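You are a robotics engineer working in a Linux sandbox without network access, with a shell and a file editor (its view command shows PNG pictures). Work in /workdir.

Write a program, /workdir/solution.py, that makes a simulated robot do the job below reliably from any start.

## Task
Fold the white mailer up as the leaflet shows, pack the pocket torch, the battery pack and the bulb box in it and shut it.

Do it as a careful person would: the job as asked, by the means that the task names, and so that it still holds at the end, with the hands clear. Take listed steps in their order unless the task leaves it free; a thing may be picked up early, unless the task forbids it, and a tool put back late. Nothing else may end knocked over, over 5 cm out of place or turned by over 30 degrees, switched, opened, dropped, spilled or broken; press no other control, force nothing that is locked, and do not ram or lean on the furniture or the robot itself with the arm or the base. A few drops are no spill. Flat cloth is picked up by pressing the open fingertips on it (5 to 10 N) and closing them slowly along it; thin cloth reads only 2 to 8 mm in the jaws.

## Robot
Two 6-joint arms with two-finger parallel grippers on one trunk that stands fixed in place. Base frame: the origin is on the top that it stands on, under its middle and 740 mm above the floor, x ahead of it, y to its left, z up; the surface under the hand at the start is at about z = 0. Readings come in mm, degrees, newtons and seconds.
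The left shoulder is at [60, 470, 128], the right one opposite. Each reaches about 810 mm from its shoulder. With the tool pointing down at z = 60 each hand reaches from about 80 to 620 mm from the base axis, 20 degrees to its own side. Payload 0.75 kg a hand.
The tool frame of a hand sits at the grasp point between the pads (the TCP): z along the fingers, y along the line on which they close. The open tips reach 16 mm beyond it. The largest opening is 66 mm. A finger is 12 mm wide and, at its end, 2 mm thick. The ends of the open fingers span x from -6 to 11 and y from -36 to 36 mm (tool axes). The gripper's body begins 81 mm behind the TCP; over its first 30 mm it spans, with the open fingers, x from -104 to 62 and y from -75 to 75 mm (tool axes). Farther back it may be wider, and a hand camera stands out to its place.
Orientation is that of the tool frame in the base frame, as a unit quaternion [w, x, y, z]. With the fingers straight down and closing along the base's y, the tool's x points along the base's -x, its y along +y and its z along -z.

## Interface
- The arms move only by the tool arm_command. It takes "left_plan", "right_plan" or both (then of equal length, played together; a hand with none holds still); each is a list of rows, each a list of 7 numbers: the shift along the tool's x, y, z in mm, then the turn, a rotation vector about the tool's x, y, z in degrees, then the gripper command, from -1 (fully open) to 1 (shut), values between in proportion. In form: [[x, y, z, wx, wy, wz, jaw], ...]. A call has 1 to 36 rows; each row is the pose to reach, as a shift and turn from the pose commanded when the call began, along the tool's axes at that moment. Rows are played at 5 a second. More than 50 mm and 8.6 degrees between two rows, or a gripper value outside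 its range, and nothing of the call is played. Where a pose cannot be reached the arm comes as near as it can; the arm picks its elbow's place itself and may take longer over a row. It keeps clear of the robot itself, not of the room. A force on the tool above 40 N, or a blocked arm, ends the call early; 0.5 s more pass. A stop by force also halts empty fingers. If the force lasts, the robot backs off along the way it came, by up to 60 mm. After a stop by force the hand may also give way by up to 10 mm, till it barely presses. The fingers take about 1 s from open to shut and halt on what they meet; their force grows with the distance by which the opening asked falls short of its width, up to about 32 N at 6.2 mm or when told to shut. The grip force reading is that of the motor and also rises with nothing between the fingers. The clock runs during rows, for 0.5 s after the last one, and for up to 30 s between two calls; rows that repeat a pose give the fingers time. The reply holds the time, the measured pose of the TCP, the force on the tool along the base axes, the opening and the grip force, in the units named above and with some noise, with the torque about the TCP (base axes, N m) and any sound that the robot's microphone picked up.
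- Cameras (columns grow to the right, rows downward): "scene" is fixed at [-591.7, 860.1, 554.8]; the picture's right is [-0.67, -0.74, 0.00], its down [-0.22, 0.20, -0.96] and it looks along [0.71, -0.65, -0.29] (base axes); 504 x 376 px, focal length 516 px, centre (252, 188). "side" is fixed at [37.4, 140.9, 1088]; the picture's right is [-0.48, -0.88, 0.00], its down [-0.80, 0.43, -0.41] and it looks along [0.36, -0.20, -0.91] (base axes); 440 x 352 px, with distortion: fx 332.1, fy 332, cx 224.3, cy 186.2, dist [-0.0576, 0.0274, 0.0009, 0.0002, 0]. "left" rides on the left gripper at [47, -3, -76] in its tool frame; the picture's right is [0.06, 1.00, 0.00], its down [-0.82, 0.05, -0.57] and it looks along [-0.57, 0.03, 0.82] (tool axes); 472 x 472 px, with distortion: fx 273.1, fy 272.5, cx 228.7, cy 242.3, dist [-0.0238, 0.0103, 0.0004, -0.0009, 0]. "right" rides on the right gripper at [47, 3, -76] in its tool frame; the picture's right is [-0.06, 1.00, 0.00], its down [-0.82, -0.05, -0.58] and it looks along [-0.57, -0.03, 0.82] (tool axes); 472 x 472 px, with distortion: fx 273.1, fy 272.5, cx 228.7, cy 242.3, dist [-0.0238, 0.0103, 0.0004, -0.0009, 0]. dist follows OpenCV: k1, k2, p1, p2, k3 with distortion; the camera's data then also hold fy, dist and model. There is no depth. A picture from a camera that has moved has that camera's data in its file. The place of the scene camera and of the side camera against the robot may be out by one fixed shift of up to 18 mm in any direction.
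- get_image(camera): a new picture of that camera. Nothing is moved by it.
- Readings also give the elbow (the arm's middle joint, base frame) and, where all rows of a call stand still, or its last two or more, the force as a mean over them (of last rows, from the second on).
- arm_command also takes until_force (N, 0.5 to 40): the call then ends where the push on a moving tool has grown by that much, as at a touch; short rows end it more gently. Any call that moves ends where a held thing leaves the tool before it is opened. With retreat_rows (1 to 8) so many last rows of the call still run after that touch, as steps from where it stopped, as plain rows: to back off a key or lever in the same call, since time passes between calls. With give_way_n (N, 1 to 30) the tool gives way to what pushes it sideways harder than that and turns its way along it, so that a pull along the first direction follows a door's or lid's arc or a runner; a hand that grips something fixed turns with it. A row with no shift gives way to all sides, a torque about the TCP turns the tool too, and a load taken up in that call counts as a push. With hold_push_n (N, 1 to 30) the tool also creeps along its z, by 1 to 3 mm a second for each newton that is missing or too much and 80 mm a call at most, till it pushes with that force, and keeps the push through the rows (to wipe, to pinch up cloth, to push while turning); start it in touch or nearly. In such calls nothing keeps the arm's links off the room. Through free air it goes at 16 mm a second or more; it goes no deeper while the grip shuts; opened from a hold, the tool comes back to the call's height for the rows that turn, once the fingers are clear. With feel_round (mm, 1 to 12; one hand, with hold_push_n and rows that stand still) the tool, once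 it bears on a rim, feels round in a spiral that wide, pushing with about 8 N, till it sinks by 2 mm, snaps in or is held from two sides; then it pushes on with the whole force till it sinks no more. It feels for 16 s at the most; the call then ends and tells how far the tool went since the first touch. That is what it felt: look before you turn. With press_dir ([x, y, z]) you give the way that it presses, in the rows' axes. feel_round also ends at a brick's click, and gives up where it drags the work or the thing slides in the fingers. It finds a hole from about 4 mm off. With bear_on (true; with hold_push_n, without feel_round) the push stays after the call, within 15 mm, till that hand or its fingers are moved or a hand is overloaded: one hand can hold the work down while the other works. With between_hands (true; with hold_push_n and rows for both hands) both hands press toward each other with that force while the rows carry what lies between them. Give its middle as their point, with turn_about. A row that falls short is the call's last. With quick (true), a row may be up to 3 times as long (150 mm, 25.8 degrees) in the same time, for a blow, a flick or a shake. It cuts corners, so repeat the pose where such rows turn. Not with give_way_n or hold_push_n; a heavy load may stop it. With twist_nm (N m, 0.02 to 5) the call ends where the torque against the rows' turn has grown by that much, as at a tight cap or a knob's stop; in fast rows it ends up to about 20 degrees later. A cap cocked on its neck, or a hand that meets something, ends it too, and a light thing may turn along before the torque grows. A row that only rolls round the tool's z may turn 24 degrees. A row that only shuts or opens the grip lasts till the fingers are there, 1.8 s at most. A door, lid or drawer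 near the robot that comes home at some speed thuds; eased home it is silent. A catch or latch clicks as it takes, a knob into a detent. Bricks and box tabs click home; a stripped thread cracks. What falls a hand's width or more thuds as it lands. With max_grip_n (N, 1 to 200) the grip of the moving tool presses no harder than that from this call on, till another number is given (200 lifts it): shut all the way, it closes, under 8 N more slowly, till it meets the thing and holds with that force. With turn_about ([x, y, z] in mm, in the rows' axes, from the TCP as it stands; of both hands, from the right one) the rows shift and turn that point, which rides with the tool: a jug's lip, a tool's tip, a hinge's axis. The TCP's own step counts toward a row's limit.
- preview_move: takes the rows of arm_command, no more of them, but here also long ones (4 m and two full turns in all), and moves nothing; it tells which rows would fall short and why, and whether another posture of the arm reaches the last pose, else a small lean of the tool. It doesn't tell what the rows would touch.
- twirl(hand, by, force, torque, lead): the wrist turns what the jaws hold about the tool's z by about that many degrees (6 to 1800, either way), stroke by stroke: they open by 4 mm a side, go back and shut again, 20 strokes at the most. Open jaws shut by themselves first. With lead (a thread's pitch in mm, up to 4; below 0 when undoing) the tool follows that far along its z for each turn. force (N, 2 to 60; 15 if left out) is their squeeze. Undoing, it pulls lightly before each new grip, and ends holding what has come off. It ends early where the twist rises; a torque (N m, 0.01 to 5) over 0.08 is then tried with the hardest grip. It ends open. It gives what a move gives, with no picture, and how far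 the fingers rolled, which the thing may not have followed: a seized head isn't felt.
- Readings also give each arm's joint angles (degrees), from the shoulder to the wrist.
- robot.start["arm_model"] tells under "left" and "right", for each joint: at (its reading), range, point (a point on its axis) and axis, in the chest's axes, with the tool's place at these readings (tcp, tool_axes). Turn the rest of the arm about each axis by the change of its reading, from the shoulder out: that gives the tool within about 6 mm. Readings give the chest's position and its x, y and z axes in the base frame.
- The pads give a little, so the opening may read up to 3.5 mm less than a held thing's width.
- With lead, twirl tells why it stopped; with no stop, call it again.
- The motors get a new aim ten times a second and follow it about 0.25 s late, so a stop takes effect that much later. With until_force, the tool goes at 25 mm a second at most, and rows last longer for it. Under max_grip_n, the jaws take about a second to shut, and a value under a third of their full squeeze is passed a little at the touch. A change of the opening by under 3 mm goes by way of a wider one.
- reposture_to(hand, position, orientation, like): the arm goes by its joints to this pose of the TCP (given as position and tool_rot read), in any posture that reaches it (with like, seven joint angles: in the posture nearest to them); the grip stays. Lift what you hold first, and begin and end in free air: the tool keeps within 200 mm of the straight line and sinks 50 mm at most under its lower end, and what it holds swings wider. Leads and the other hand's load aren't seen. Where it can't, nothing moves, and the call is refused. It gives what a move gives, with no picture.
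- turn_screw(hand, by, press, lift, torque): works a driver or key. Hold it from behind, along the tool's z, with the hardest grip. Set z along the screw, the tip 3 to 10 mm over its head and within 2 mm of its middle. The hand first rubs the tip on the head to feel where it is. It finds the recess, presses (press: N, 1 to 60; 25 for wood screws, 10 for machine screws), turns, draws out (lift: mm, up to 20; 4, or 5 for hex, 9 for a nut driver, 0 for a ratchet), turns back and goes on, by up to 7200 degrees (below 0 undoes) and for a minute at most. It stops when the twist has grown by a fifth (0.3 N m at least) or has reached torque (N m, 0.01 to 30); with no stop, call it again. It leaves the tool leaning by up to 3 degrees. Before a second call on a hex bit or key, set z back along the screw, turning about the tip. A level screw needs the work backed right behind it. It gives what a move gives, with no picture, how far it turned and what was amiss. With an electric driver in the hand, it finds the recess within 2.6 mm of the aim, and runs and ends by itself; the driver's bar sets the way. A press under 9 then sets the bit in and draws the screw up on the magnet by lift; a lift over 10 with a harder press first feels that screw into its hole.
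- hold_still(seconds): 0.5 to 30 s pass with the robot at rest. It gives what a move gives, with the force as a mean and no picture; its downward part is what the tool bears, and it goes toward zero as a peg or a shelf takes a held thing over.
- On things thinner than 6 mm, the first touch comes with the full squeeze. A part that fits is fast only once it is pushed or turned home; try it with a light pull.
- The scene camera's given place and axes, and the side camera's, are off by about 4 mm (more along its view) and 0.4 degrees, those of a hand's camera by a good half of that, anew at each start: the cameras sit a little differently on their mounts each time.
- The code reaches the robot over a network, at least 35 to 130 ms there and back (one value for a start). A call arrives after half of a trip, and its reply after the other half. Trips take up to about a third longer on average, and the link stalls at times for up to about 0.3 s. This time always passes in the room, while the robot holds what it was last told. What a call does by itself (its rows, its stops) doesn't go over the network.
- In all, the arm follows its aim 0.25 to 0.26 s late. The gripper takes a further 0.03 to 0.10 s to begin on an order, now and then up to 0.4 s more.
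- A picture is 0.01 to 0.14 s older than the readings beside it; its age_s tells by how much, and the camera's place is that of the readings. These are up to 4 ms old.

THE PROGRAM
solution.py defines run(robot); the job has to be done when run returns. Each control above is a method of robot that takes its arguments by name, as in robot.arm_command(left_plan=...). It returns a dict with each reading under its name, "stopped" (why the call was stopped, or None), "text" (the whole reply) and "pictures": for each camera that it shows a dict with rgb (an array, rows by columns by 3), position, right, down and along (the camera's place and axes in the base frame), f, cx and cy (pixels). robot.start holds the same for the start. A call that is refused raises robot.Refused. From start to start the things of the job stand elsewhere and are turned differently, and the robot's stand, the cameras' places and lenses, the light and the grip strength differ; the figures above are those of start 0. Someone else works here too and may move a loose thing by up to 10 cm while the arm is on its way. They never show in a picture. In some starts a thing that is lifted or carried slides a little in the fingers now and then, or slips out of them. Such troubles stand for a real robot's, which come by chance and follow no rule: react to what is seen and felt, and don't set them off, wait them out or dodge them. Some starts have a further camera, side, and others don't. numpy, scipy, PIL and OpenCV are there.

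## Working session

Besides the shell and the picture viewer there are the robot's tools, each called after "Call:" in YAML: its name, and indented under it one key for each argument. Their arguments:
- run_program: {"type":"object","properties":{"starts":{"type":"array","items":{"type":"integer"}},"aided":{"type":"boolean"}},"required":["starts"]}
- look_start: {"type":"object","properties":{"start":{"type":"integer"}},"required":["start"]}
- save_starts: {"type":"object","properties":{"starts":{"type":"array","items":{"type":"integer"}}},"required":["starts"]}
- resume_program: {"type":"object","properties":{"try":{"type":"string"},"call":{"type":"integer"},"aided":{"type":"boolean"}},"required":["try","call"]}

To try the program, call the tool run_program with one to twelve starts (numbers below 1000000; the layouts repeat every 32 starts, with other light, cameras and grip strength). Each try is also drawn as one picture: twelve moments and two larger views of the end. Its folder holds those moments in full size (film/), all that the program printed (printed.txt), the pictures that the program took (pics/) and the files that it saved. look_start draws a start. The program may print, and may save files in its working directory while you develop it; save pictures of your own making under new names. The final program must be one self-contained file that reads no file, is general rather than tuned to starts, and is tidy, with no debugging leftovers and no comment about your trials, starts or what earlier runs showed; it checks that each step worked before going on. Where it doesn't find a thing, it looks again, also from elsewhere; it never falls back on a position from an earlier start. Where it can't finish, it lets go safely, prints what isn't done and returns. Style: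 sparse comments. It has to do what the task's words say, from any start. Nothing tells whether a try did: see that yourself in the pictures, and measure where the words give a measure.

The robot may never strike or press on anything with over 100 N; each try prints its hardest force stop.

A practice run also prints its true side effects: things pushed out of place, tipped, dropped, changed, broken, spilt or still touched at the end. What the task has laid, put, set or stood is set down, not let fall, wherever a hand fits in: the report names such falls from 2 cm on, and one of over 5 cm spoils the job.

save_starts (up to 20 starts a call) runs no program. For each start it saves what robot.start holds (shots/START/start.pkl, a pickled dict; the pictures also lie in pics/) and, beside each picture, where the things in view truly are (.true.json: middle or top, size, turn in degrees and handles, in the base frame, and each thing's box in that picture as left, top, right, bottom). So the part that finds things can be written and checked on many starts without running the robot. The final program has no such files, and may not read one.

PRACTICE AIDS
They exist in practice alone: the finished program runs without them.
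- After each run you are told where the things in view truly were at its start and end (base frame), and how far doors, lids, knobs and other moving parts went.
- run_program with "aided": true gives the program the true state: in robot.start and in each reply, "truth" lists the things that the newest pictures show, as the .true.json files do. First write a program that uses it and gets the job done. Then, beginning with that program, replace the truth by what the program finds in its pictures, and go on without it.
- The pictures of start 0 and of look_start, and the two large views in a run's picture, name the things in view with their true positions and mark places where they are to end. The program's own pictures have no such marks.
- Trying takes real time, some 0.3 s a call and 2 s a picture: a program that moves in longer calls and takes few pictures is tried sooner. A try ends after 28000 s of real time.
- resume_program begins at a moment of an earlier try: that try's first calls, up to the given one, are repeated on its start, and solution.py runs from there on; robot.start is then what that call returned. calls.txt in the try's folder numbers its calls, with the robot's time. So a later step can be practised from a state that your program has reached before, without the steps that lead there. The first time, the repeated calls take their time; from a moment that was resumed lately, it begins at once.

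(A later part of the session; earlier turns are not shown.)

View /workdir/pics/a.png

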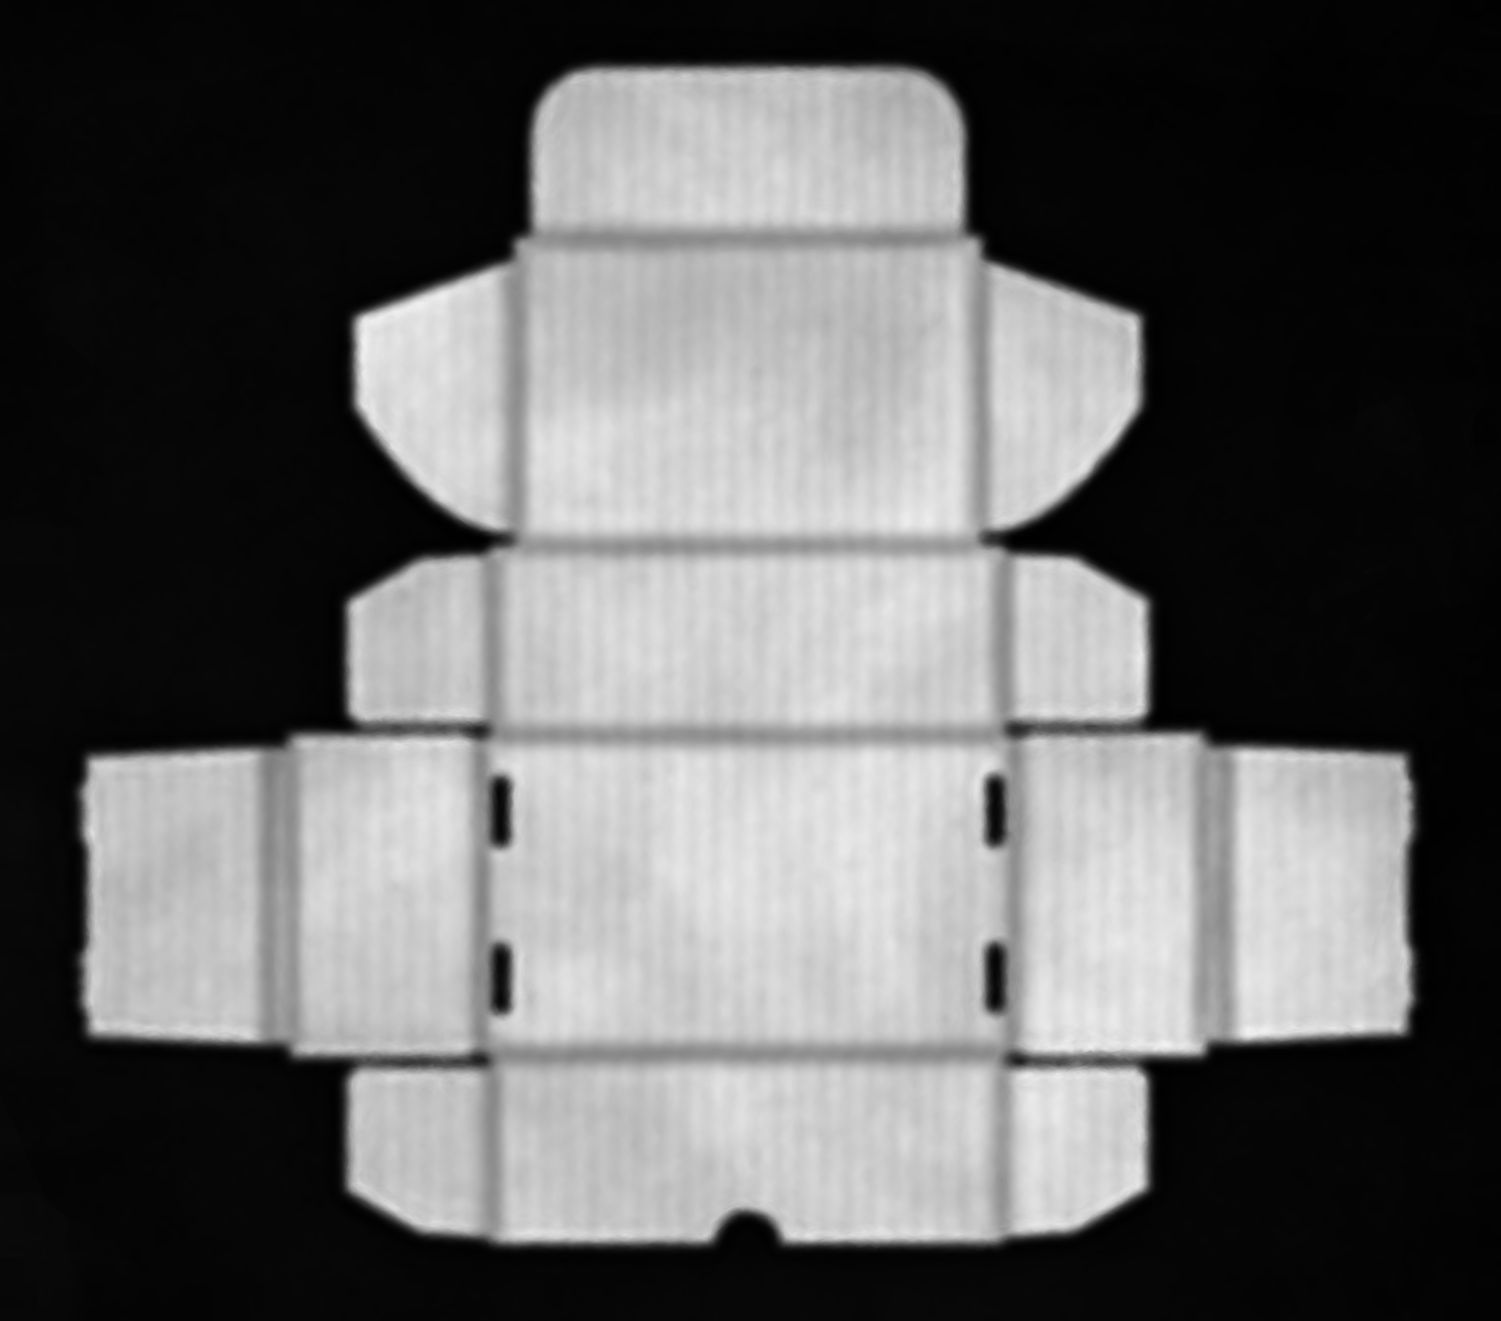

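```bash
cd /workdir; cat > dev/geo.py <<'E'
import numpy as np, cv2
from scipy.spatial.transform import Rotation as Rot
rad, deg = np.radians, np.degrees
def unit(v):
    v=np.asarray(v,float); return v/np.linalg.norm(v)
def rotv(v): return cv2.Rodrigues(np.asarray(v,float))[0]
def logr(R): return Rot.from_matrix(R).as_rotvec()
def pose(R=None,p=(0,0,0)):
    T=np.eye(4); T[:3,3]=p
    if R is not None: T[:3,:3]=R
    return T
def inv(T): return pose(T[:3,:3].T,-T[:3,:3].T@T[:3,3])
def xf(T,P): return np.asarray(P,float)@T[:3,:3].T+T[:3,3]
def about(point,axis,a):
    R=rotv(np.asarray(axis,float)*a); point=np.asarray(point,float); return pose(R,point-R@point)
def planar(x,y,yaw): return pose(rotv([0,0,yaw]),(x,y,0))
def blend(A,B,t): return pose(A[:3,:3]@rotv(t*logr(A[:3,:3].T@B[:3,:3])),A[:3,3]+t*(B[:3,3]-A[:3,3]))
def gap(A,B): return np.linalg.norm(A[:3,3]-B[:3,3]),deg(np.linalg.norm(logr(A[:3,:3].T@B[:3,:3])))
def delta(A,B): return np.r_[B[:3,3]-A[:3,3],logr(B[:3,:3]@A[:3,:3].T)]
def frame(z,y):
    z=unit(z); y=unit(np.asarray(y,float)-z*np.dot(y,z)); return np.stack([np.cross(y,z),y,z],1)
def read_pose(r,h):
    w,x,y,z=r[h+'_tool_rot']; return pose(Rot.from_quat([x,y,z,w]).as_matrix(),r[h+'_position'])
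J6=[0,1,3,4,5,6]
class Chain:
    def __init__(s,start,h):
        m=start['arm_model'][h]; c=np.array(start['chest position'])
        s.at=rad(np.array(m['at']))[J6]; s.lim=rad(np.array(m['range']))[J6]
        s.pt=np.array(m['point'])[J6]+c; s.ax=np.array([unit(m['axis'][i]) for i in J6])
        U,_,V=np.linalg.svd(np.array(m['tool_axes']).T); s.T0=pose(U@V,np.array(m['tcp'])+c)
    def links(s,q):
        T=np.eye(4); pts=[];axs=[]
        for i in range(6):
            pts.append(xf(T,s.pt[i])); axs.append(T[:3,:3]@s.ax[i]); T=T@about(s.pt[i],s.ax[i],q[i]-s.at[i])
        return T@s.T0,np.array(pts),np.array(axs)
    def fk(s,q): return s.links(q)[0]
    def jac(s,q):
        T,p,a=s.links(q); return T,np.vstack([np.cross(a,T[:3,3]-p).T,a.T])
    def ik(s,T,q,n=30):
        q=np.array(q,float); w=np.array([1,1,1,200,200,200.])
        for _ in range(n):
            F,J=s.jac(q); e=delta(F,T)*w
            if np.abs(e).max()<0.02: break
            J=J*w[:,None]; d=np.linalg.solve(J.T@J+25*np.eye(6),J.T@e)
            q=np.clip(q+d/max(1,np.abs(d).max()/0.4),s.lim[:,0],s.lim[:,1])
        return q,np.abs(e).max()
def project(cam,Pc):
    z=np.maximum(Pc[...,2],1e-3); x=Pc[...,0]/z; y=Pc[...,1]/z
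    k=cam.get('dist',np.zeros(5)); r2=np.minimum(x*x+y*y,3); g=1+k[0]*r2+k[1]*r2*r2+k[4]*r2**3
    return np.stack([cam['f']*(x*g+2*k[2]*x*y+k[3]*(r2+2*x*x))+cam['cx'],cam.get('fy',cam['f'])*(y*g+k[2]*(r2+2*y*y)+2*k[3]*x*y)+cam['cy']],-1)
def rays(cam,uv):
    K=np.array([[cam['f'],0,cam['cx']],[0,cam.get('fy',cam['f']),cam['cy']],[0,0,1]])
    xy=cv2.undistortPoints(np.asarray(uv,float).reshape(-1,1,2),K,np.asarray(cam.get('dist',np.zeros(5)),float)).reshape(-1,2)
    return np.c_[xy,np.ones(len(xy))]
def cam_pose(cam):
    U,_,V=np.linalg.svd(np.stack([cam['right'],cam['down'],cam['along']],1)); return pose(U@V,cam['position'])
E
cat > dev/bot0.py <<'E'
import pickle,sys
from geo import *
np.set_printoptions(suppress=True,precision=1,linewidth=200)
class Bot:
    def __init__(s,robot):
        s.robot=robot; s.r=robot.start; s.log=[]
        s.chain={h:Chain(robot.start,h) for h in ('left','right')}
        s.cmd={h:read_pose(s.r,h) for h in s.chain}; s.jaw={h:-1. for h in s.chain}
    def q(s,h): return rad(np.array(s.r[h+'_joint angles']))[J6]
    def rec(s,r,**k):
        if 'clock' in r: s.r=r
        s.log.append(dict(r=r,last=s.r,cmd={h:T.copy() for h,T in s.cmd.items()},**k))
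    def play(s,paths,jaws={},**kw):
        n=max(map(len,paths.values()))
        s.jaw.update(jaws)
        for i in range(0,n,36):
            plans={};end={}
            for h,P in paths.items():
                P=(list(P)+[P[-1]]*(n-len(P)))[i:i+36]; I=inv(s.cmd[h])
                plans[h+'_plan']=[[*map(float,(I@T)[:3,3]),*map(float,deg(logr((I@T)[:3,:3]))),s.jaw[h]] for T in P]; end[h]=P[-1]
            r=s.robot.arm_command(**plans,**kw); s.cmd.update(end); s.rec(r)
            if r['stopped']: print('STOP',r['stopped']); break
        return r
    def line(s,A,B,mm=30,dg=7):
        d,a=gap(A,B); n=int(max(1,np.ceil(d/mm),np.ceil(a/dg))); return [blend(A,B,(i+1)/n) for i in range(n)]
    def go(s,h,T,mm=30,dg=7,hold=1,**kw): return s.play({h:s.line(s.cmd[h],T,mm,dg)+[T]*hold},**kw)
    def snap(s,c,**k):
        r=s.robot.get_image(camera=c); s.rec(r,cam=c,**k); return r['pictures'][c]
    def save(s): pickle.dump(dict(start=s.robot.start,log=s.log),open('log.pkl','wb'))
E
cat > dev/t1.py <<'E'
import pickle
from geo import *
np.set_printoptions(suppress=True,precision=2,linewidth=200)
for s in [0,22,2]:
    d=pickle.load(open(f'../shots/{s}/start.pkl','rb'))
    for h in ('left','right'):
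        c=Chain(d,h); T,p,a=c.links(np.zeros(6)); print(h,'\n',np.c_[p,a],'\n',T[:3])
        print(inv(read_pose(d,h))@cam_pose(d['pictures'][h]))
        if s: break
E
cd dev; python3 t1.py
```

```text
left 
 [[ 60.   469.9   80.1    0.     0.    -1.  ]
 [ 60.   469.9  128.1   -0.     1.     0.  ]
 [119.6  469.86 428.15  -0.     1.    -0.  ]
 [119.64 469.86 628.15   0.    -0.    -1.  ]
 [119.6  469.92 728.14  -0.     1.    -0.  ]
 [119.67 469.88 832.86  -0.    -0.    -1.  ]] 
 [[  1.     0.    -0.   119.53]
 [ -0.     1.     0.   469.94]
 [  0.    -0.     1.   927.88]]
[[  0.06  -0.82  -0.57  46.72]
 [  1.     0.05   0.03  -3.3 ]
 [  0.    -0.58   0.82 -75.68]
 [  0.     0.     0.     1.  ]]
right 
 [[  60.   -470.1    80.1     0.      0.      1.  ]
 [  60.   -470.1   128.1    -0.      1.      0.  ]
 [ 119.53 -470.12  428.17   -0.      1.     -0.  ]
 [ 119.53 -470.05  628.2    -0.     -0.      1.  ]
 [ 119.57 -470.05  728.18   -0.      1.      0.  ]
 [ 119.58 -470.07  832.9    -0.      0.      1.  ]] 
 [[   1.     -0.     -0.    119.42]
 [   0.      1.     -0.   -470.11]
 [   0.      0.      1.    927.92]]
[[ -0.06  -0.82  -0.57  47.7 ]
 [  1.    -0.05  -0.03   2.59]
 [  0.    -0.58   0.82 -74.98]
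 [  0.     0.     0.     1.  ]]
left 
 [[ 60.   470.    79.9    0.     0.    -1.  ]
 [ 60.   470.   127.9    0.     1.     0.  ]
 [119.57 470.02 427.89   0.     1.    -0.  ]
 [119.56 470.02 627.81   0.    -0.    -1.  ]
 [119.5  470.02 727.82   0.     1.    -0.  ]
 [119.46 469.97 832.54   0.    -0.    -1.  ]] 
 [[  1.     0.    -0.   119.42]
 [ -0.     1.     0.   470.03]
 [  0.    -0.     1.   927.56]]
[[  0.06  -0.82  -0.57  46.42]
 [  1.     0.05   0.03  -3.69]
 [  0.    -0.58   0.82 -75.79]
 [  0.     0.     0.     1.  ]]
left 
 [[ 60.1  470.    79.9    0.     0.    -1.  ]
 [ 60.1  470.   127.9   -0.     1.     0.  ]
 [119.61 469.97 427.99  -0.     1.    -0.  ]
 [119.62 469.97 627.92   0.     0.    -1.  ]
 [119.63 470.01 727.9   -0.     1.     0.  ]
 [119.56 469.97 832.63   0.     0.    -1.  ]] 
 [[  1.     0.    -0.   119.47]
 [ -0.     1.    -0.   470.01]
 [  0.     0.     1.   927.66]]
[[  0.06  -0.82  -0.57  47.62]
 [  1.     0.05   0.04  -3.6 ]
 [ -0.    -0.58   0.82 -76.02]
 [  0.     0.     0.     1.  ]]
```

```bash
cd /workdir; cat > dev/exp_cal.py <<'E'
from bot0 import *
def truth(r,name): return [t for t in r['truth'] if t['name']==name][0]
def run(robot):
    b=Bot(robot); m=truth(robot.start,'white mailer'); c=np.array(m['centre'])
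    rng=np.random.default_rng(int(c[0]))
    try:
      for h,sg in (('right',-1),('left',1)):
        home=b.cmd[h].copy(); ch=b.chain[h]
        if h=='right' and b.cmd['left'][1,3]<200:
            T=b.cmd['left'].copy(); T[:3,3]=(350,400,220); b.go('left',T)
        if h=='left':
            T=b.cmd['left'].copy(); T[:3,3]=(280,150,200); b.go('left',T)
        n=0; qp=b.q(h)
        while n<18:
            p=np.array([c[0],c[1],0])+rng.uniform([-70,-90,50],[90,90,170])
            if h=='left': p[1]+=70
            out=unit([p[0]-60,p[1]-470*sg,0]); side=np.cross([0,0,1],out)
            z=unit(out*rng.uniform(-0.1,0.9)+side*rng.uniform(-0.5,0.5)-np.array([0,0,1]))
            T=pose(frame(z,side)@rotv([0,0,rng.uniform(-1.6,1.6)]),p)
            q,e=ch.ik(T,qp)
            if e>0.5 or q[2]<rad(25) or q[4]<rad(20) or abs(q[3])>1.3: continue
            body=xf(T,[[x,y,zz] for x in(-104,62) for y in (-75,75) for zz in (-81,-160)])
            if body[:,0].max()>450 or body[:,2].min()<40: continue
            n+=1; qp=q
            b.go(h,T,hold=2); b.snap(h)
        if h=='right': b.go(h,home)
    finally: b.save()
E
cat > mk.sh <<'E'
#!/bin/bash
cat > /workdir/solution.py <<EOF
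import sys; sys.path.insert(0,'/workdir/dev'); sys.dont_write_bytecode=True
from $1 import run
EOF
E
chmod +x mk.sh; ./mk.sh exp_cal
```

```text
(no output)
```

Call:
run_program:
  starts: [22,7,23]
  aided: true

```text
start 22: the program ran to its end; ended at 115 s after 74 calls; force stops 0; side effects: none; picture: runs/005_start22/film.png
truly, at the start (base frame, mm): white mailer middle [209.0, -131.0, 2.0], turned -94.0 degrees; pocket torch middle [409.0, 81.0, 9.0], turned 174.0 degrees; white mailer inside top [213.0, -131.0, 3.0], turned -94.0 degrees; battery pack middle [303.0, -429.0, 8.0], turned 161.0 degrees; bulb box middle [581.0, -428.0, 8.0], turned 178.0 degrees; lens disc middle [408.0, 435.0, 9.0], turned -90.0 degrees; reflector cup middle [328.0, 435.0, 12.0], turned -90.0 degrees; driver block middle [503.0, 440.0, 13.0], turned -90.0 degrees; lens disc middle [408.0, 360.0, 9.0], turned -90.0 degrees; alloy thumb nut middle [483.0, 380.0, 9.0], turned 90.0 degrees; reflector cup middle [328.0, 360.0, 12.0], turned -90.0 degrees; lamp module middle [258.0, 435.0, 8.0], turned -90.0 degrees; lamp module middle [258.0, 360.0, 8.0], turned -90.0 degrees; lens disc middle [408.0, 285.0, 9.0], turned -90.0 degrees; alloy thumb nut middle [533.0, 335.0, 9.0], turned 90.0 degrees; reflector cup middle [328.0, 285.0, 12.0], turned -90.0 degrees
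truly, at the end (base frame, mm): white mailer middle [209.0, -131.0, 2.0], turned -94.0 degrees; pocket torch middle [409.0, 81.0, 9.0], turned 174.0 degrees; white mailer inside top [213.0, -131.0, 3.0], turned -94.0 degrees; battery pack middle [303.0, -429.0, 8.0], turned 161.0 degrees; bulb box middle [581.0, -428.0, 8.0], turned 178.0 degrees; white mailer front wall middle [125.0, -126.0, 2.0], turned to 0.0 degrees (shut 90.0, open 0.0); white mailer left front ear middle [133.0, -18.0, 2.0], turned to -0.0 degrees (shut 90.0, open 0.0); white mailer left outer wall middle [217.0, -11.0, 2.0], turned to -0.0 degrees (shut 90.0, open 0.0); white mailer left wall top middle [219.0, 24.0, 2.0], turned to 0.0 degrees (shut 90.0, open 0.0); white mailer right front ear middle [119.0, -233.0, 2.0], turned to -0.0 degrees (shut 90.0, open 0.0); white mailer back wall middle [293.0, -137.0, 2.0], turned to -0.0 degrees (shut 90.0, open 0.0); white mailer right outer wall middle [201.0, -251.0, 2.0], turned to -0.0 degrees (shut 90.0, open 0.0); white mailer left back ear middle [298.0, -29.0, 2.0], turned to 0.0 degrees (shut 90.0, open 0.0); white mailer left inner wall middle [221.0, 58.0, 2.0], turned to 0.0 degrees (shut 90.0, open 0.0); white mailer right wall top middle [199.0, -286.0, 2.0], turned to 0.0 degrees (shut 90.0, open 0.0); white mailer right back ear middle [284.0, -244.0, 2.0], turned to 0.0 degrees (shut 90.0, open 0.0)
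truly, parts that move: white mailer front wall turns from 90 (shut) to 0 (open) degrees: 0 at the start, 0 to 0 on the way, 0 at the end; white mailer left outer wall turns from 90 (shut) to 0 (open) degrees: -0 at the start, -0 to -0 on the way, -0 at the end; white mailer left front ear turns from 90 (shut) to 0 (open) degrees: -0 at the start, -0 to -0 on the way, -0 at the end; white mailer back wall turns from 90 (shut) to 0 (open) degrees: -0 at the start, -0 to -0 on the way, -0 at the end; white mailer left wall top turns from 90 (shut) to 0 (open) degrees: 0 at the start, 0 to 0 on the way, 0 at the end; white mailer right front ear turns from 90 (shut) to 0 (open) degrees: -0 at the start, -0 to -0 on the way, -0 at the end; white mailer left back ear turns from 90 (shut) to 0 (open) degrees: 0 at the start, 0 to 0 on the way, 0 at the end; white mailer right outer wall turns from 90 (shut) to 0 (open) degrees: -0 at the start, -0 to -0 on the way, -0 at the end
STOP stopped in row 5 (right hand): the arm was blocked (upper arm on something outside); the commanded pose is now the measured one
STOP stopped in row 3 (right hand): the arm was blocked (upper arm on something outside); the commanded pose is now the measured one

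start 7: the program ran to its end; ended at 120 s after 74 calls; force stops 0; side effects: none; picture: runs/005_start7/film.png
truly, at the start (base frame, mm): white mailer middle [253.0, -169.0, 2.0], turned -102.0 degrees; pocket torch middle [201.0, 99.0, 9.0], turned -114.0 degrees; white mailer inside top [257.0, -170.0, 3.0], turned -102.0 degrees; battery pack middle [318.0, -445.0, 8.0], turned 100.0 degrees; bulb box middle [538.0, -445.0, 8.0], turned -146.0 degrees; lens disc middle [408.0, 435.0, 9.0], turned -90.0 degrees; reflector cup middle [328.0, 435.0, 12.0], turned -90.0 degrees; driver block middle [503.0, 440.0, 13.0], turned -90.0 degrees; lens disc middle [408.0, 360.0, 9.0], turned -90.0 degrees; alloy thumb nut middle [483.0, 380.0, 9.0], turned 90.0 degrees; reflector cup middle [328.0, 360.0, 12.0], turned -90.0 degrees; lamp module middle [258.0, 435.0, 8.0], turned -90.0 degrees; lamp module middle [258.0, 360.0, 8.0], turned -90.0 degrees; lens disc middle [408.0, 285.0, 9.0], turned -90.0 degrees; alloy thumb nut middle [533.0, 335.0, 9.0], turned 90.0 degrees; reflector cup middle [328.0, 285.0, 12.0], turned -90.0 degrees
truly, at the end (base frame, mm): white mailer middle [254.0, -169.0, 2.0], turned -102.0 degrees; pocket torch middle [201.0, 99.0, 9.0], turned -114.0 degrees; white mailer inside top [257.0, -170.0, 3.0], turned -102.0 degrees; battery pack middle [318.0, -445.0, 8.0], turned 100.0 degrees; bulb box middle [538.0, -445.0, 8.0], turned -146.0 degrees; white mailer left outer wall middle [278.0, -51.0, 2.0], turned to -0.0 degrees (shut 90.0, open 0.0); white mailer left wall top middle [285.0, -17.0, 2.0], turned to 0.0 degrees (shut 90.0, open 0.0); white mailer left back ear middle [357.0, -80.0, 2.0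], turned to 0.0 degrees (shut 90.0, open 0.0); white mailer left front ear middle [195.0, -46.0, 2.0], turned to -0.0 degrees (shut 90.0, open 0.0); white mailer left inner wall middle [292.0, 16.0, 2.0], turned to -0.0 degrees (shut 90.0, open 0.0); white mailer back wall middle [336.0, -186.0, 2.0], turned to 0.0 degrees (shut 90.0, open 0.0); white mailer front wall middle [172.0, -152.0, 2.0], turned to 0.0 degrees (shut 90.0, open 0.0); white mailer left lid wing middle [437.0, -105.0, 2.0], turned to 0.0 degrees (shut 90.0, open 0.0); white mailer lid middle [416.0, -203.0, 2.0], turned to -0.0 degrees (shut 90.0, open 0.0); white mailer right outer wall middle [229.0, -286.0, 2.0], turned to -0.0 degrees (shut 90.0, open 0.0); white mailer right back ear middle [312.0, -291.0, 2.0], turned to 0.0 degrees (shut 90.0, open 0.0)
truly, parts that move: white mailer front wall turns from 90 (shut) to 0 (open) degrees: 0 at the start, 0 to 0 on the way, 0 at the end; white mailer left outer wall turns from 90 (shut) to 0 (open) degrees: -0 at the start, -0 to -0 on the way, -0 at the end; white mailer left front ear turns from 90 (shut) to 0 (open) degrees: -0 at the start, -0 to -0 on the way, -0 at the end; white mailer back wall turns from 90 (shut) to 0 (open) degrees: -0 at the start, -0 to -0 on the way, 0 at the end; white mailer left wall top turns from 90 (shut) to 0 (open) degrees: 0 at the start, 0 to 0 on the way, 0 at the end; white mailer right front ear turns from 90 (shut) to 0 (open) degrees: -0 at the start, -0 to -0 on the way, -0 at the end; white mailer left back ear turns from 90 (shut) to 0 (open) degrees: 0 at the start, 0 to 0 on the way, 0 at the end; white mailer right outer wall turns from 90 (shut) to 0 (open) degrees: -0 at the start, -0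 to -0 on the way, -0 at the end
STOP stopped in row 10 (right hand): the arm was blocked (upper arm on something outside); the commanded pose is now the measured one

start 23: the program ran to its end; ended at 131 s after 74 calls; force stops 0; side effects: none; picture: runs/005_start23/film.png
truly, at the start (base frame, mm): white mailer middle [243.0, -166.0, 2.0], turned -101.0 degrees; pocket torch middle [459.0, 106.0, 9.0], turned 136.0 degrees; white mailer inside top [247.0, -167.0, 3.0], turned -101.0 degrees; battery pack middle [318.0, -502.0, 8.0], turned 118.0 degrees; bulb box middle [331.0, -397.0, 8.0], turned 11.0 degrees; driver block middle [453.0, 440.0, 13.0], turned -90.0 degrees; lens disc middle [358.0, 435.0, 9.0], turned -90.0 degrees; alloy thumb nut middle [433.0, 380.0, 9.0], turned 90.0 degrees; lens disc middle [358.0, 360.0, 9.0], turned -90.0 degrees; reflector cup middle [278.0, 435.0, 12.0], turned -90.0 degrees; white mailer right inner wall middle [206.0, -352.0, 2.0], turned to 0.0 degrees (shut 90.0, open 0.0); white mailer right back ear middle [303.0, -288.0, 2.0], turned to 0.0 degrees (shut 90.0, open 0.0); white mailer right wall top middle [213.0, -318.0, 2.0], turned to 0.0 degrees (shut 90.0, open 0.0); alloy thumb nut middle [483.0, 335.0, 9.0], turned 90.0 degrees; white mailer right lid wing middle [387.0, -297.0, 2.0], turned to 0.0 degrees (shut 90.0, open 0.0); reflector cup middle [278.0, 360.0, 12.0], turned -90.0 degrees
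truly, at the end (base frame, mm): white mailer middle [233.0, -162.0, 2.0], turned -102.0 degrees; pocket torch middle [459.0, 106.0, 9.0], turned 136.0 degrees; white mailer inside top [237.0, -163.0, 3.0], turned -102.0 degrees; battery pack middle [318.0, -502.0, 8.0], turned 118.0 degrees; bulb box middle [331.0, -397.0, 8.0], turned 11.0 degrees; white mailer front wall middle [152.0, -144.0, 2.0], turned to 0.1 degrees (shut 90.0, open 0.0); white mailer left front ear middle [176.0, -39.0, 2.0], turned to 0.0 degrees (shut 90.0, open 0.0); white mailer left outer wall middle [259.0, -45.0, 2.0], turned to 0.0 degrees (shut 90.0, open 0.0); white mailer back wall middle [316.0, -180.0, 2.0], turned to 0.0 degrees (shut 90.0, open 0.0); white mailer left wall top middle [266.0, -11.0, 2.0], turned to -0.0 degrees (shut 90.0, open 0.0); white mailer right front ear middle [130.0, -250.0, 2.0], turned to 0.0 degrees (shut 90.0, open 0.0); white mailer left back ear middle [337.0, -74.0, 2.0], turned to 0.3 degrees (shut 90.0, open 0.0); white mailer right outer wall middle [208.0, -279.0, 2.0], turned to 0.0 degrees (shut 90.0, open 0.0); white mailer left inner wall middle [273.0, 23.0, 2.0], turned to -0.0 degrees (shut 90.0, open 0.0); white mailer right back ear middle [291.0, -285.0, 2.0], turned to 0.3 degrees (shut 90.0, open 0.0); white mailer right wall top middle [200.0, -313.0, 2.0], turned to 0.0 degrees (shut 90.0, open 0.0)
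truly, parts that move: white mailer right inner wall turns from 90 (shut) to 0 (open) degrees: 0 at the start, 0 to 0 on the way, 0 at the end; white mailer right back ear turns from 90 (shut) to 0 (open) degrees: 0 at the start, 0 to 0.3 on the way, 0.3 at the end; white mailer right wall top turns from 90 (shut) to 0 (open) degrees: 0 at the start, 0 to 0 on the way, 0 at the end; white mailer right lid wing turns from 90 (shut) to 0 (open) degrees: 0 at the start, 0 to 0 on the way, 0 at the end; white mailer left outer wall turns from 90 (shut) to 0 (open) degrees: -0 at the start, -0 to 0.1 on the way, 0 at the end; white mailer left front ear turns from 90 (shut) to 0 (open) degrees: -0 at the start, -0 to -0 on the way, 0 at the end; white mailer left wall top turns from 90 (shut) to 0 (open) degrees: 0 at the start, 0 to 0 on the way, -0 at the end; white mailer left back ear turns from 90 (shut) to 0 (open) degrees: 0 at the start, 0 to 0.3 on the way, 0.3 at the end
STOP stopped in row 9 (right hand): the arm was blocked (upper arm on something outside); the commanded pose is now the measured one
```

```bash
cd /workdir/dev; cat > t2.py <<'E'
import pickle
from geo import *
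np.set_printoptions(suppress=True,precision=1,linewidth=200)
for s in [22,7,23]:
    L=pickle.load(open(f'../runs/005_start{s}/log.pkl','rb'))
    ims=[]
    for e in L['log']:
        r=e['r']
        if r['stopped']: print(s,r['right_position'],r['right_joint angles'],r['right_elbow'],r['right_ft_force'])
        if 'cam' in e: ims.append(r['pictures'][e['cam']]['rgb'])
    if s==22:
        ims=ims[:6]+ims[18:24]
        cv2.imwrite('../pics/a.png',np.vstack([np.hstack(ims[i*4:i*4+4]) for i in range(3)])[...,::-1])
E
python3 t2.py
```

```text
22 [161.5, -165.2, 141.8] [77.6, -21.7, 0.0, 134.6, -15.9, 38.0, 6.1] [47.0, -525.2, 430.9] [-0.7, -2.0, -2.9]
22 [159.9, -175.8, 135.7] [77.1, -21.7, 0.0, 134.6, -13.9, 41.4, 6.9] [47.2, -523.6, 431.9] [-0.6, -1.5, 0.1]
7 [211.4, -200.7, 144.0] [68.8, -21.9, 0.0, 133.0, -17.9, 45.2, 51.9] [38.8, -526.1, 431.1] [-1.1, -2.6, -2.5]
23 [194.4, -235.0, 85.6] [45.5, -24.1, 0.0, 149.6, 38.7, 33.5, -1.7] [10.6, -518.3, 426.6] [2.7, 1.8, -3.5]
```

View /workdir/pics/a.png

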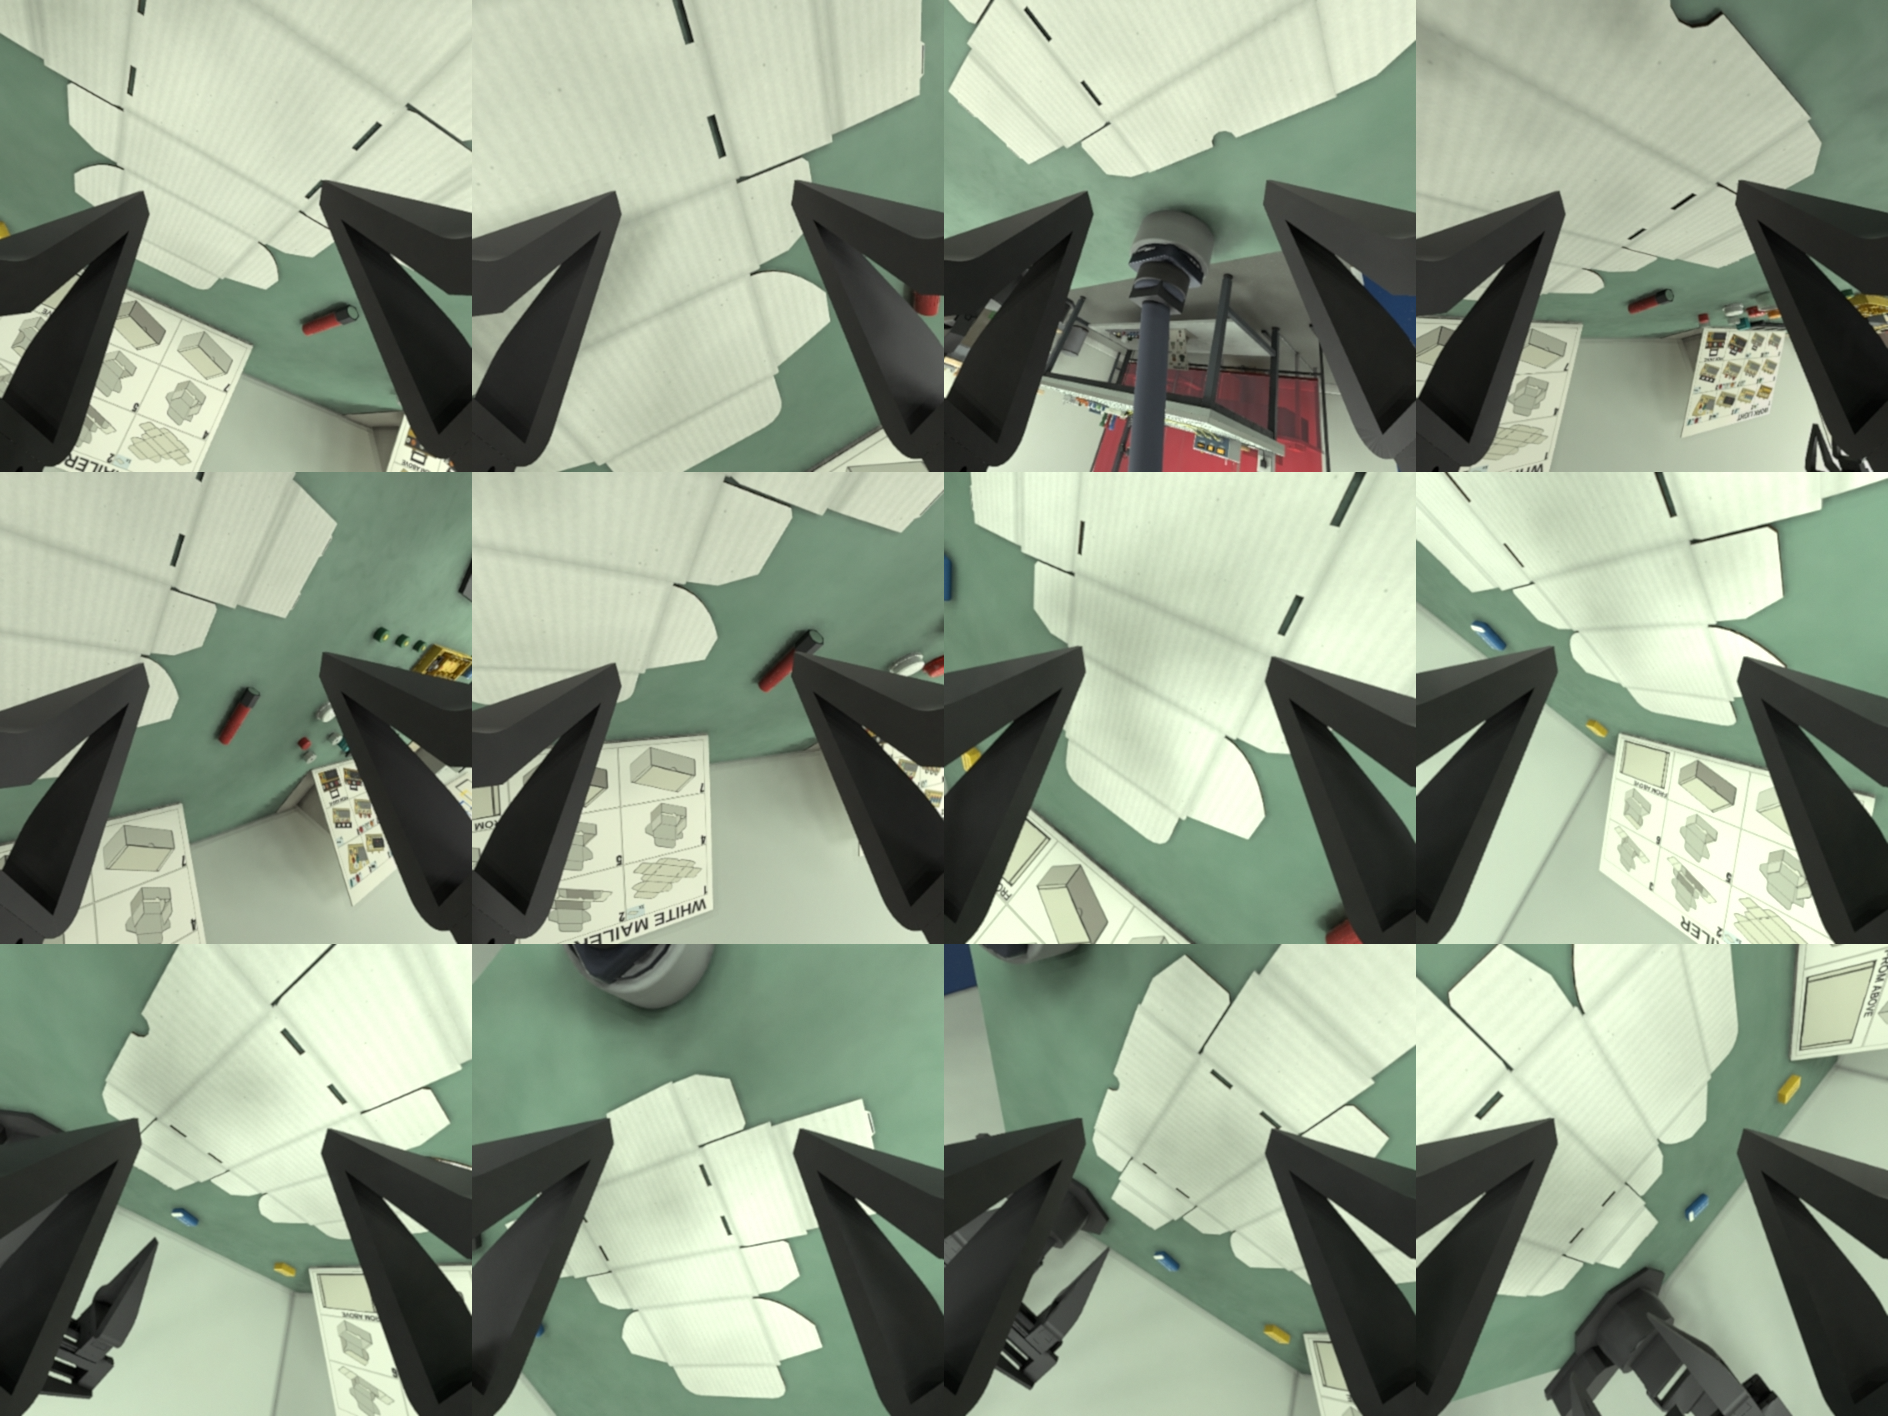

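```bash
cd /workdir/dev; cat > model.py <<'E'
from geo import *
from scipy.ndimage import map_coordinates, gaussian_filter
TH=3.0
def mirror(P): return [(-x,y) for x,y in P[::-1]]
def arc(cx,cy,r,a0,a1,n=5): return [(cx+r*np.cos(a),cy+r*np.sin(a)) for a in rad(np.linspace(a0,a1,n))]
def make_panels():
    P={}
    P['base']=(None,None,None,[(-88.3,-52.5),(88.3,-52.5),(88.3,52.5),(-88.3,52.5)])
    P['front']=('base',(0,-52.5),(-1,0),[(-84.8,-115),*arc(0,-115,11,180,0,7),(84.8,-115),(84.8,-52.5),(-84.8,-52.5)])
    P['back']=('base',(0,52.5),(1,0),[(-84.8,52.5),(84.8,52.5),(84.8,115.5),(-84.8,115.5)])
    P['lid']=('back',(0,115.5),(1,0),[(-77,115.5),(77,115.5),(77,217.2),(-77,217.2)])
    half=[(72,217.2),*arc(50,252,22,0,90)]
    P['tuck']=('lid',(0,217.2),(1,0),half+mirror(half))
    ear=[(84.8,57.4),(130,57.4),(133,60),(133,97.8),(109.4,111),(84.8,112.5)]
    side={'bear':('back',84.8,ear),'fear':('front',84.8,[(x,-y) for x,y in ear[::-1]]),
      'wing':('lid',77,[(77,119.5),(86,120.7),(97,125.5),(109,134.5),(120,146),(131,161),(131,191),(77,210.5)]),
      'outer':('base',88.3,[(88.3,-52.7),(151.2,-52.7),(151.2,52.7),(88.3,52.7)]),
      'top':('outer',151.2,[(151.2,-49),(158.3,-49),(158.3,49),(151.2,49)]),
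      'inner':('top',158.3,[(158.3,-49),(219,-46.3),(219,46.3),(158.3,49)])}
    for s,t in ((1,'+'),(-1,'-')):
        for n,(par,x,poly) in side.items():
            P[n+t]=(par+t if par in side else par,(s*x,0),(0,-s),poly if s>0 else mirror(poly))
    return {n:(a,b,c,np.array(d,float)) for n,(a,b,c,d) in P.items()}
PANELS=make_panels()
SLOTS=[np.array([(x-2.6,y-12),(x-2.6,y+12),(x+2.6,y+12),(x+2.6,y-12)]) for x in(-82,82) for y in(-27.6,27.6)]
def frames(ang):
    F={}
    for n,(par,pv,ax,_) in PANELS.items():
        F[n]=np.eye(4) if par is None else F[par]@about((*pv,TH/2),(*ax,0),rad(ang.get(n,0)))
    return F
def inside(poly,xy):
    a=poly;b=np.roll(poly,-1,0); x=xy[:,None,0];y=xy[:,None,1]
    with np.errstate(all='ignore'):
        return (((a[:,1]>y)!=(b[:,1]>y))&(x<a[:,0]+(y-a[:,1])*(b[:,0]-a[:,0])/(b[:,1]-a[:,1]))).sum(1)%2==1
def make_edges(step=4):
    out=[]
    for k,(n,(_,_,_,poly)) in enumerate(PANELS.items()):
        for ring in [poly]+(SLOTS if n=='base' else []):
            for j,(a,b) in enumerate(zip(ring,np.roll(ring,-1,0))):
                L=np.linalg.norm(b-a); t=(b-a)/L; m=max(1,int(L/step))
                for i in range(m): out.append((k,*(a+(b-a)*(i+.5)/m),t[1],-t[0]))
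    E=np.array(out); probe=E[:,1:3]+E[:,3:5]*.5
    crease=np.any([inside(p[3],probe) for p in PANELS.values()],0)&~np.any([inside(s,probe) for s in SLOTS],0)
    return E[:,0].astype(int),E[:,1:3],E[:,3:5],crease
EP,EXY,EN,ECREASE=make_edges()
def finger_mask(rgb):
    g=cv2.GaussianBlur(rgb.astype(np.float32),(0,0),1)
    dark=((g.max(2)<95)&(g[...,1]<1.17*g[...,0]+4)).astype(np.uint8)
    dark=cv2.morphologyEx(dark,cv2.MORPH_OPEN,np.ones((11,11),np.uint8))
    return cv2.dilate(dark,np.ones((11,11),np.uint8))>0
def fit_flat(cam,C,reach=(24,14,8,5,3,3),mask=None,prior=(30,6)):
    """C: camera pose in mailer frame"""
    g=gaussian_filter(cam['rgb'][...,0].astype(np.float32),.7); H,W=g.shape
    mask=finger_mask(cam['rgb']) if mask is None else mask
    P=np.c_[EXY,np.full(len(EXY),TH)][~ECREASE]; N=np.c_[EN,np.zeros(len(EN))][~ECREASE]; Tn=np.cross([0,0,1],N)
    C0=C
    for R in reach:
        I=inv(C); Pc=xf(I,P); uv=project(cam,Pc); t=project(cam,xf(I,P+Tn*.5))-uv; t/=np.linalg.norm(t,axis=1)[:,None]+1e-9
        n=np.c_[t[:,1],-t[:,0]]; n*=np.sign(((project(cam,xf(I,P+N*.5))-uv)*n).sum(1))[:,None]
        ok=(Pc[:,2]>20)&(uv.min(1)>3)&(uv[:,0]<W-4)&(uv[:,1]<H-4)
        s=np.arange(-R-1,R+1.01,.5); S=uv[ok,None]+n[ok,None]*s[:,None]
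        pr=map_coordinates(g,[S[...,1],S[...,0]],order=1,mode='nearest'); bad=map_coordinates(mask,[S[...,1],S[...,0]],order=0,mode='constant',cval=1)
        d=(pr[:,:-4]-pr[:,4:])*~bad[:,2:-2]; sc=np.minimum(d,60)+.2*d
        j=np.clip((sc*(1-.5*(s[2:-2]/R)**2)).argmax(1),1,d.shape[1]-2); i=np.arange(len(j))
        a,b,c=d[i,j-1],d[i,j],d[i,j+1]; off=s[2:-2][j]+.5*np.clip((a-c)/(2*(a-2*b+c)-1e-6),-1,1)
        good=(b>25)&(a>0)&(c>0); idx=np.where(ok)[0][good]; tgt=((uv[idx]*n[idx]).sum(1)+off[good])
        if len(idx)<15: return C,dict(n=0,rms=9,frac=0)
        for _ in range(3):
            f=lambda C:(project(cam,xf(inv(C),P[idx]))*n[idx]).sum(1)-tgt
            r=f(C); J=np.stack([(f(nudge(C,e*h))-r)/h for e,h in zip(np.eye(6),[.1]*3+[1e-3]*3)],1)
            w=1/(1+(r/(R/5))**2); Wp=np.diag([1/prior[0]**2]*3+[1/rad(prior[1])**2]*3)*(R/2)**2
            A=J.T@(J*w[:,None]); C=nudge(C,-np.linalg.solve(A+Wp,J.T@(w*r)+Wp@delta(C0,C)))
    r=f(C); fine=np.abs(r)<1
    seen=ok.copy(); seen[ok]=~bad[:,len(s)//2]
    return C,dict(n=int(fine.sum()),frac=fine.sum()/seen.sum(),rms=r[fine].std(),A=A,idx=idx,r=r,P=P,N=N,n2=n)
def nudge(C,d): return pose(rotv(d[3:])@C[:3,:3],C[:3,3]+d[:3])
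def draw(cam,C,ang={},k=2,img=None,col=(255,0,0)):
    im=cv2.resize(cam['rgb'],None,fx=k,fy=k,interpolation=cv2.INTER_CUBIC) if img is None else img
    F=list(frames(ang).values())
    for i,T in enumerate(F):
        I=inv(C)@T; z=TH if xf(inv(I),[0,0,0])[2]>0 else 0
        Pc=xf(I,np.c_[EXY[EP==i],np.full((EP==i).sum(),z)])
        for u,v in project(cam,Pc[Pc[:,2]>10]):
            if abs(u)+abs(v)<3000: cv2.circle(im,(int((u+.5)*k),int((v+.5)*k)),1,col,-1)
    return im
E
cat > t3.py <<'E'
import pickle
from model import *
np.set_printoptions(suppress=True,precision=1,linewidth=200)
out=[]
for s in [22,7,23]:
    L=pickle.load(open(f'../runs/005_start{s}/log.pkl','rb'))
    ims=[]
    for e in L['log']:
        r=e['r']
        if 'cam' in e:
            h=e['cam']; cam=r['pictures'][h]
            m=[t for t in r['truth'] if t['name']=='white mailer']
            if not m: continue
            m=m[0]; M=planar(*m['centre'][:2],rad(m['yaw']))
            C0=inv(M)@cam_pose(cam); C,info=fit_flat(cam,C0,reach=(40,30,20,14,8,5,3,3))
            d=delta(M@C0,M@C)
            ims.append(draw(cam,C,k=1))
            if s==22: print(h,e['last'][h+'_joint angles'],d[:3],deg(d[3:]),info['n'],'%.2f %.2f'%(info['frac'],info['rms']))
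            out.append((s,h,e,M,C,info))
    if s==22:
        ims=ims[:4]+ims[18:22]
        cv2.imwrite('../pics/a.png',np.vstack([np.hstack(ims[i*4:i*4+4]) for i in range(2)])[...,::-1])
pickle.dump(out,open('cal.pkl','wb'))
E
python3 t3.py
```

```text
right [80.3, 10.4, 0.0, 98.7, -19.4, 80.9, 57.7] [-4.3  7.9  5.3] [ 2.8 -1.9 -0.8] 211 0.80 0.39
right [52.9, 14.0, 0.0, 106.9, 25.2, 51.3, 55.0] [-6.7  6.   3.7] [ 0.1 -1.6 -1.2] 127 0.74 0.37
right [62.9, -15.8, 0.0, 123.7, 19.9, 58.4, -94.9] [-0.8  4.9  5.2] [ 1.  -1.6 -1.6] 176 0.84 0.43
right [86.1, -2.2, 0.0, 131.8, -33.8, 36.1, 73.9] [-9.2  9.5  8. ] [2.7 0.3 0.4] 176 0.90 0.33
right [53.5, 0.2, 0.0, 108.8, 24.7, 49.7, 15.5] [-6.9  4.3  2. ] [ 0.4 -1.7 -1.6] 132 0.84 0.41
right [64.0, 5.7, 0.0, 112.1, -22.3, 37.2, 60.8] [-9.3  7.5  6. ] [ 2.3 -1.3 -0.3] 100 0.78 0.39
right [53.7, 7.9, 0.0, 99.5, 11.4, 79.3, -10.9] [-4.1  4.2  2.6] [ 0.1 -2.7 -1.4] 179 0.77 0.35
right [84.9, -16.9, 0.0, 137.1, -48.3, 39.0, 132.6] [-10.4   8.9   9. ] [2.9 0.6 0.8] 199 0.90 0.33
right [62.7, -6.9, 0.0, 132.1, -18.4, 21.5, -46.3] [-6.7  8.4  6.9] [ 2.2 -0.9 -0. ] 173 0.78 0.37
right [83.5, -8.9, 0.0, 134.6, -42.6, 24.7, 105.9] [-10.1   7.9   8.2] [2.5 0.8 0.7] 216 0.88 0.34
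right [68.4, 11.8, 0.0, 88.5, -15.2, 81.7, 12.3] [-4.1  7.1  3.9] [ 1.9 -2.6 -1.2] 164 0.84 0.40
right [63.7, 9.8, 0.0, 103.6, -10.4, 73.1, 84.7] [-4.8  7.3  4.8] [ 1.9 -2.3 -0.8] 126 0.63 0.34
right [46.2, -0.7, 0.0, 123.4, 44.9, 35.2, -62.5] [-5.8  2.9  3.3] [-0.3 -1.3 -1.4] 165 0.76 0.39
right [55.2, 6.3, 0.0, 124.0, 43.8, 33.7, -127.6] [-5.2  5.3  5.1] [ 0.3 -1.5 -1.4] 134 0.78 0.37
right [76.2, -0.5, 0.0, 120.9, -3.9, 37.6, -66.8] [-3.6  7.7  7.2] [ 2.6 -0.7 -0.5] 106 0.68 0.40
right [65.6, 5.0, 0.0, 111.9, 6.9, 69.7, -12.1] [-1.5  6.4  4.8] [ 0.8 -2.2 -0.9] 186 0.78 0.43
right [78.8, -4.5, 0.0, 120.8, -31.2, 35.6, 36.9] [-7.   8.2  7. ] [ 2.6 -0.2  0. ] 153 0.71 0.41
right [77.6, -21.7, 0.0, 134.6, -15.9, 38.0, 6.1] [-3.8  6.9  7.5] [ 2.4 -0.4 -0.3] 244 0.92 0.36
left [63.2, 29.3, 0.0, 77.9, 22.9, 49.3, 55.0] [ 6.2 -1.1  4.9] [-0.7  3.1  3.6] 183 0.82 0.37
left [67.6, 13.3, 0.0, 103.8, 0.6, 23.4, 33.0] [ 2.1 -2.1  5.6] [-1.6  3.4  3.6] 228 0.77 0.32
left [78.1, 11.9, 0.0, 97.0, 2.7, 42.3, 18.3] [ 1.5 -1.5  3.2] [-1.   3.3  3.7] 281 0.83 0.36
left [70.2, 20.0, 0.0, 79.4, 19.6, 80.1, 30.4] [ 3.5 -2.   2.7] [0.2 2.1 3.8] 354 0.92 0.41
left [64.6, 13.7, 0.0, 90.2, 26.0, 63.3, -14.1] [-0.7 -1.8  2.7] [-0.2  2.8  3.8] 352 0.87 0.39
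left [75.7, 17.3, 0.0, 93.6, -37.1, 36.4, -35.1] [-0.8  3.4 -3.1] [-2.2  3.2  3.3] 292 0.85 0.37
left [67.7, 10.5, 0.0, 116.1, 42.1, 25.8, -134.1] [ 0.2  4.6 -1.8] [-0.5  3.4  3.8] 236 0.84 0.45
left [74.4, 30.4, 0.0, 77.2, -26.5, 68.8, -31.3] [-2.1  2.2 -2.8] [-2.1  1.5  3.8] 230 0.72 0.42
left [63.5, 33.2, 0.0, 59.1, 23.1, 88.5, -16.5] [-1.7 -0.7  2.4] [0.1 2.  3.6] 332 0.83 0.40
left [72.6, 36.8, 0.0, 80.1, 9.6, 22.4, 30.1] [ 6.1 -1.7  7.7] [-1.1  3.9  3. ] 174 0.83 0.38
left [73.4, 17.3, 0.0, 92.3, 3.5, 46.1, -55.5] [-0.6  2.7  0. ] [-0.9  3.1  3.8] 223 0.79 0.36
left [68.1, 18.6, 0.0, 100.7, 37.8, 35.7, 47.2] [ 7.4 -1.6  4.4] [-0.3  3.3  3.8] 271 0.73 0.41
left [66.1, 30.0, 0.0, 63.8, -8.2, 86.1, 26.1] [ 0.  -3.   0.5] [-1.1  0.9  3.8] 164 0.82 0.40
left [76.7, 19.2, 0.0, 109.8, -66.5, 28.9, 160.1] [7.3 1.8 5.2] [-2.5  3.   3.5] 119 0.76 0.36
left [63.3, 13.2, 0.0, 95.6, 3.6, 42.4, 43.6] [ 3.2 -2.2  5.2] [-1.4  2.9  3.7] 214 0.80 0.39
left [68.4, 36.8, 0.0, 69.1, 13.6, 55.1, 10.1] [ 3.  -2.6  4.8] [-0.6  3.   3.7] 169 0.77 0.37
left [79.3, 39.7, 0.0, 51.7, -16.8, 59.0, 13.0] [ 0.3 -2.2  2.5] [-1.6  3.1  3.2] 175 0.76 0.42
left [81.4, 36.4, 0.0, 62.8, -3.9, 66.5, -82.1] [1.5 5.8 1.6] [-0.6  2.6  3.7] 98 0.72 0.34
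```

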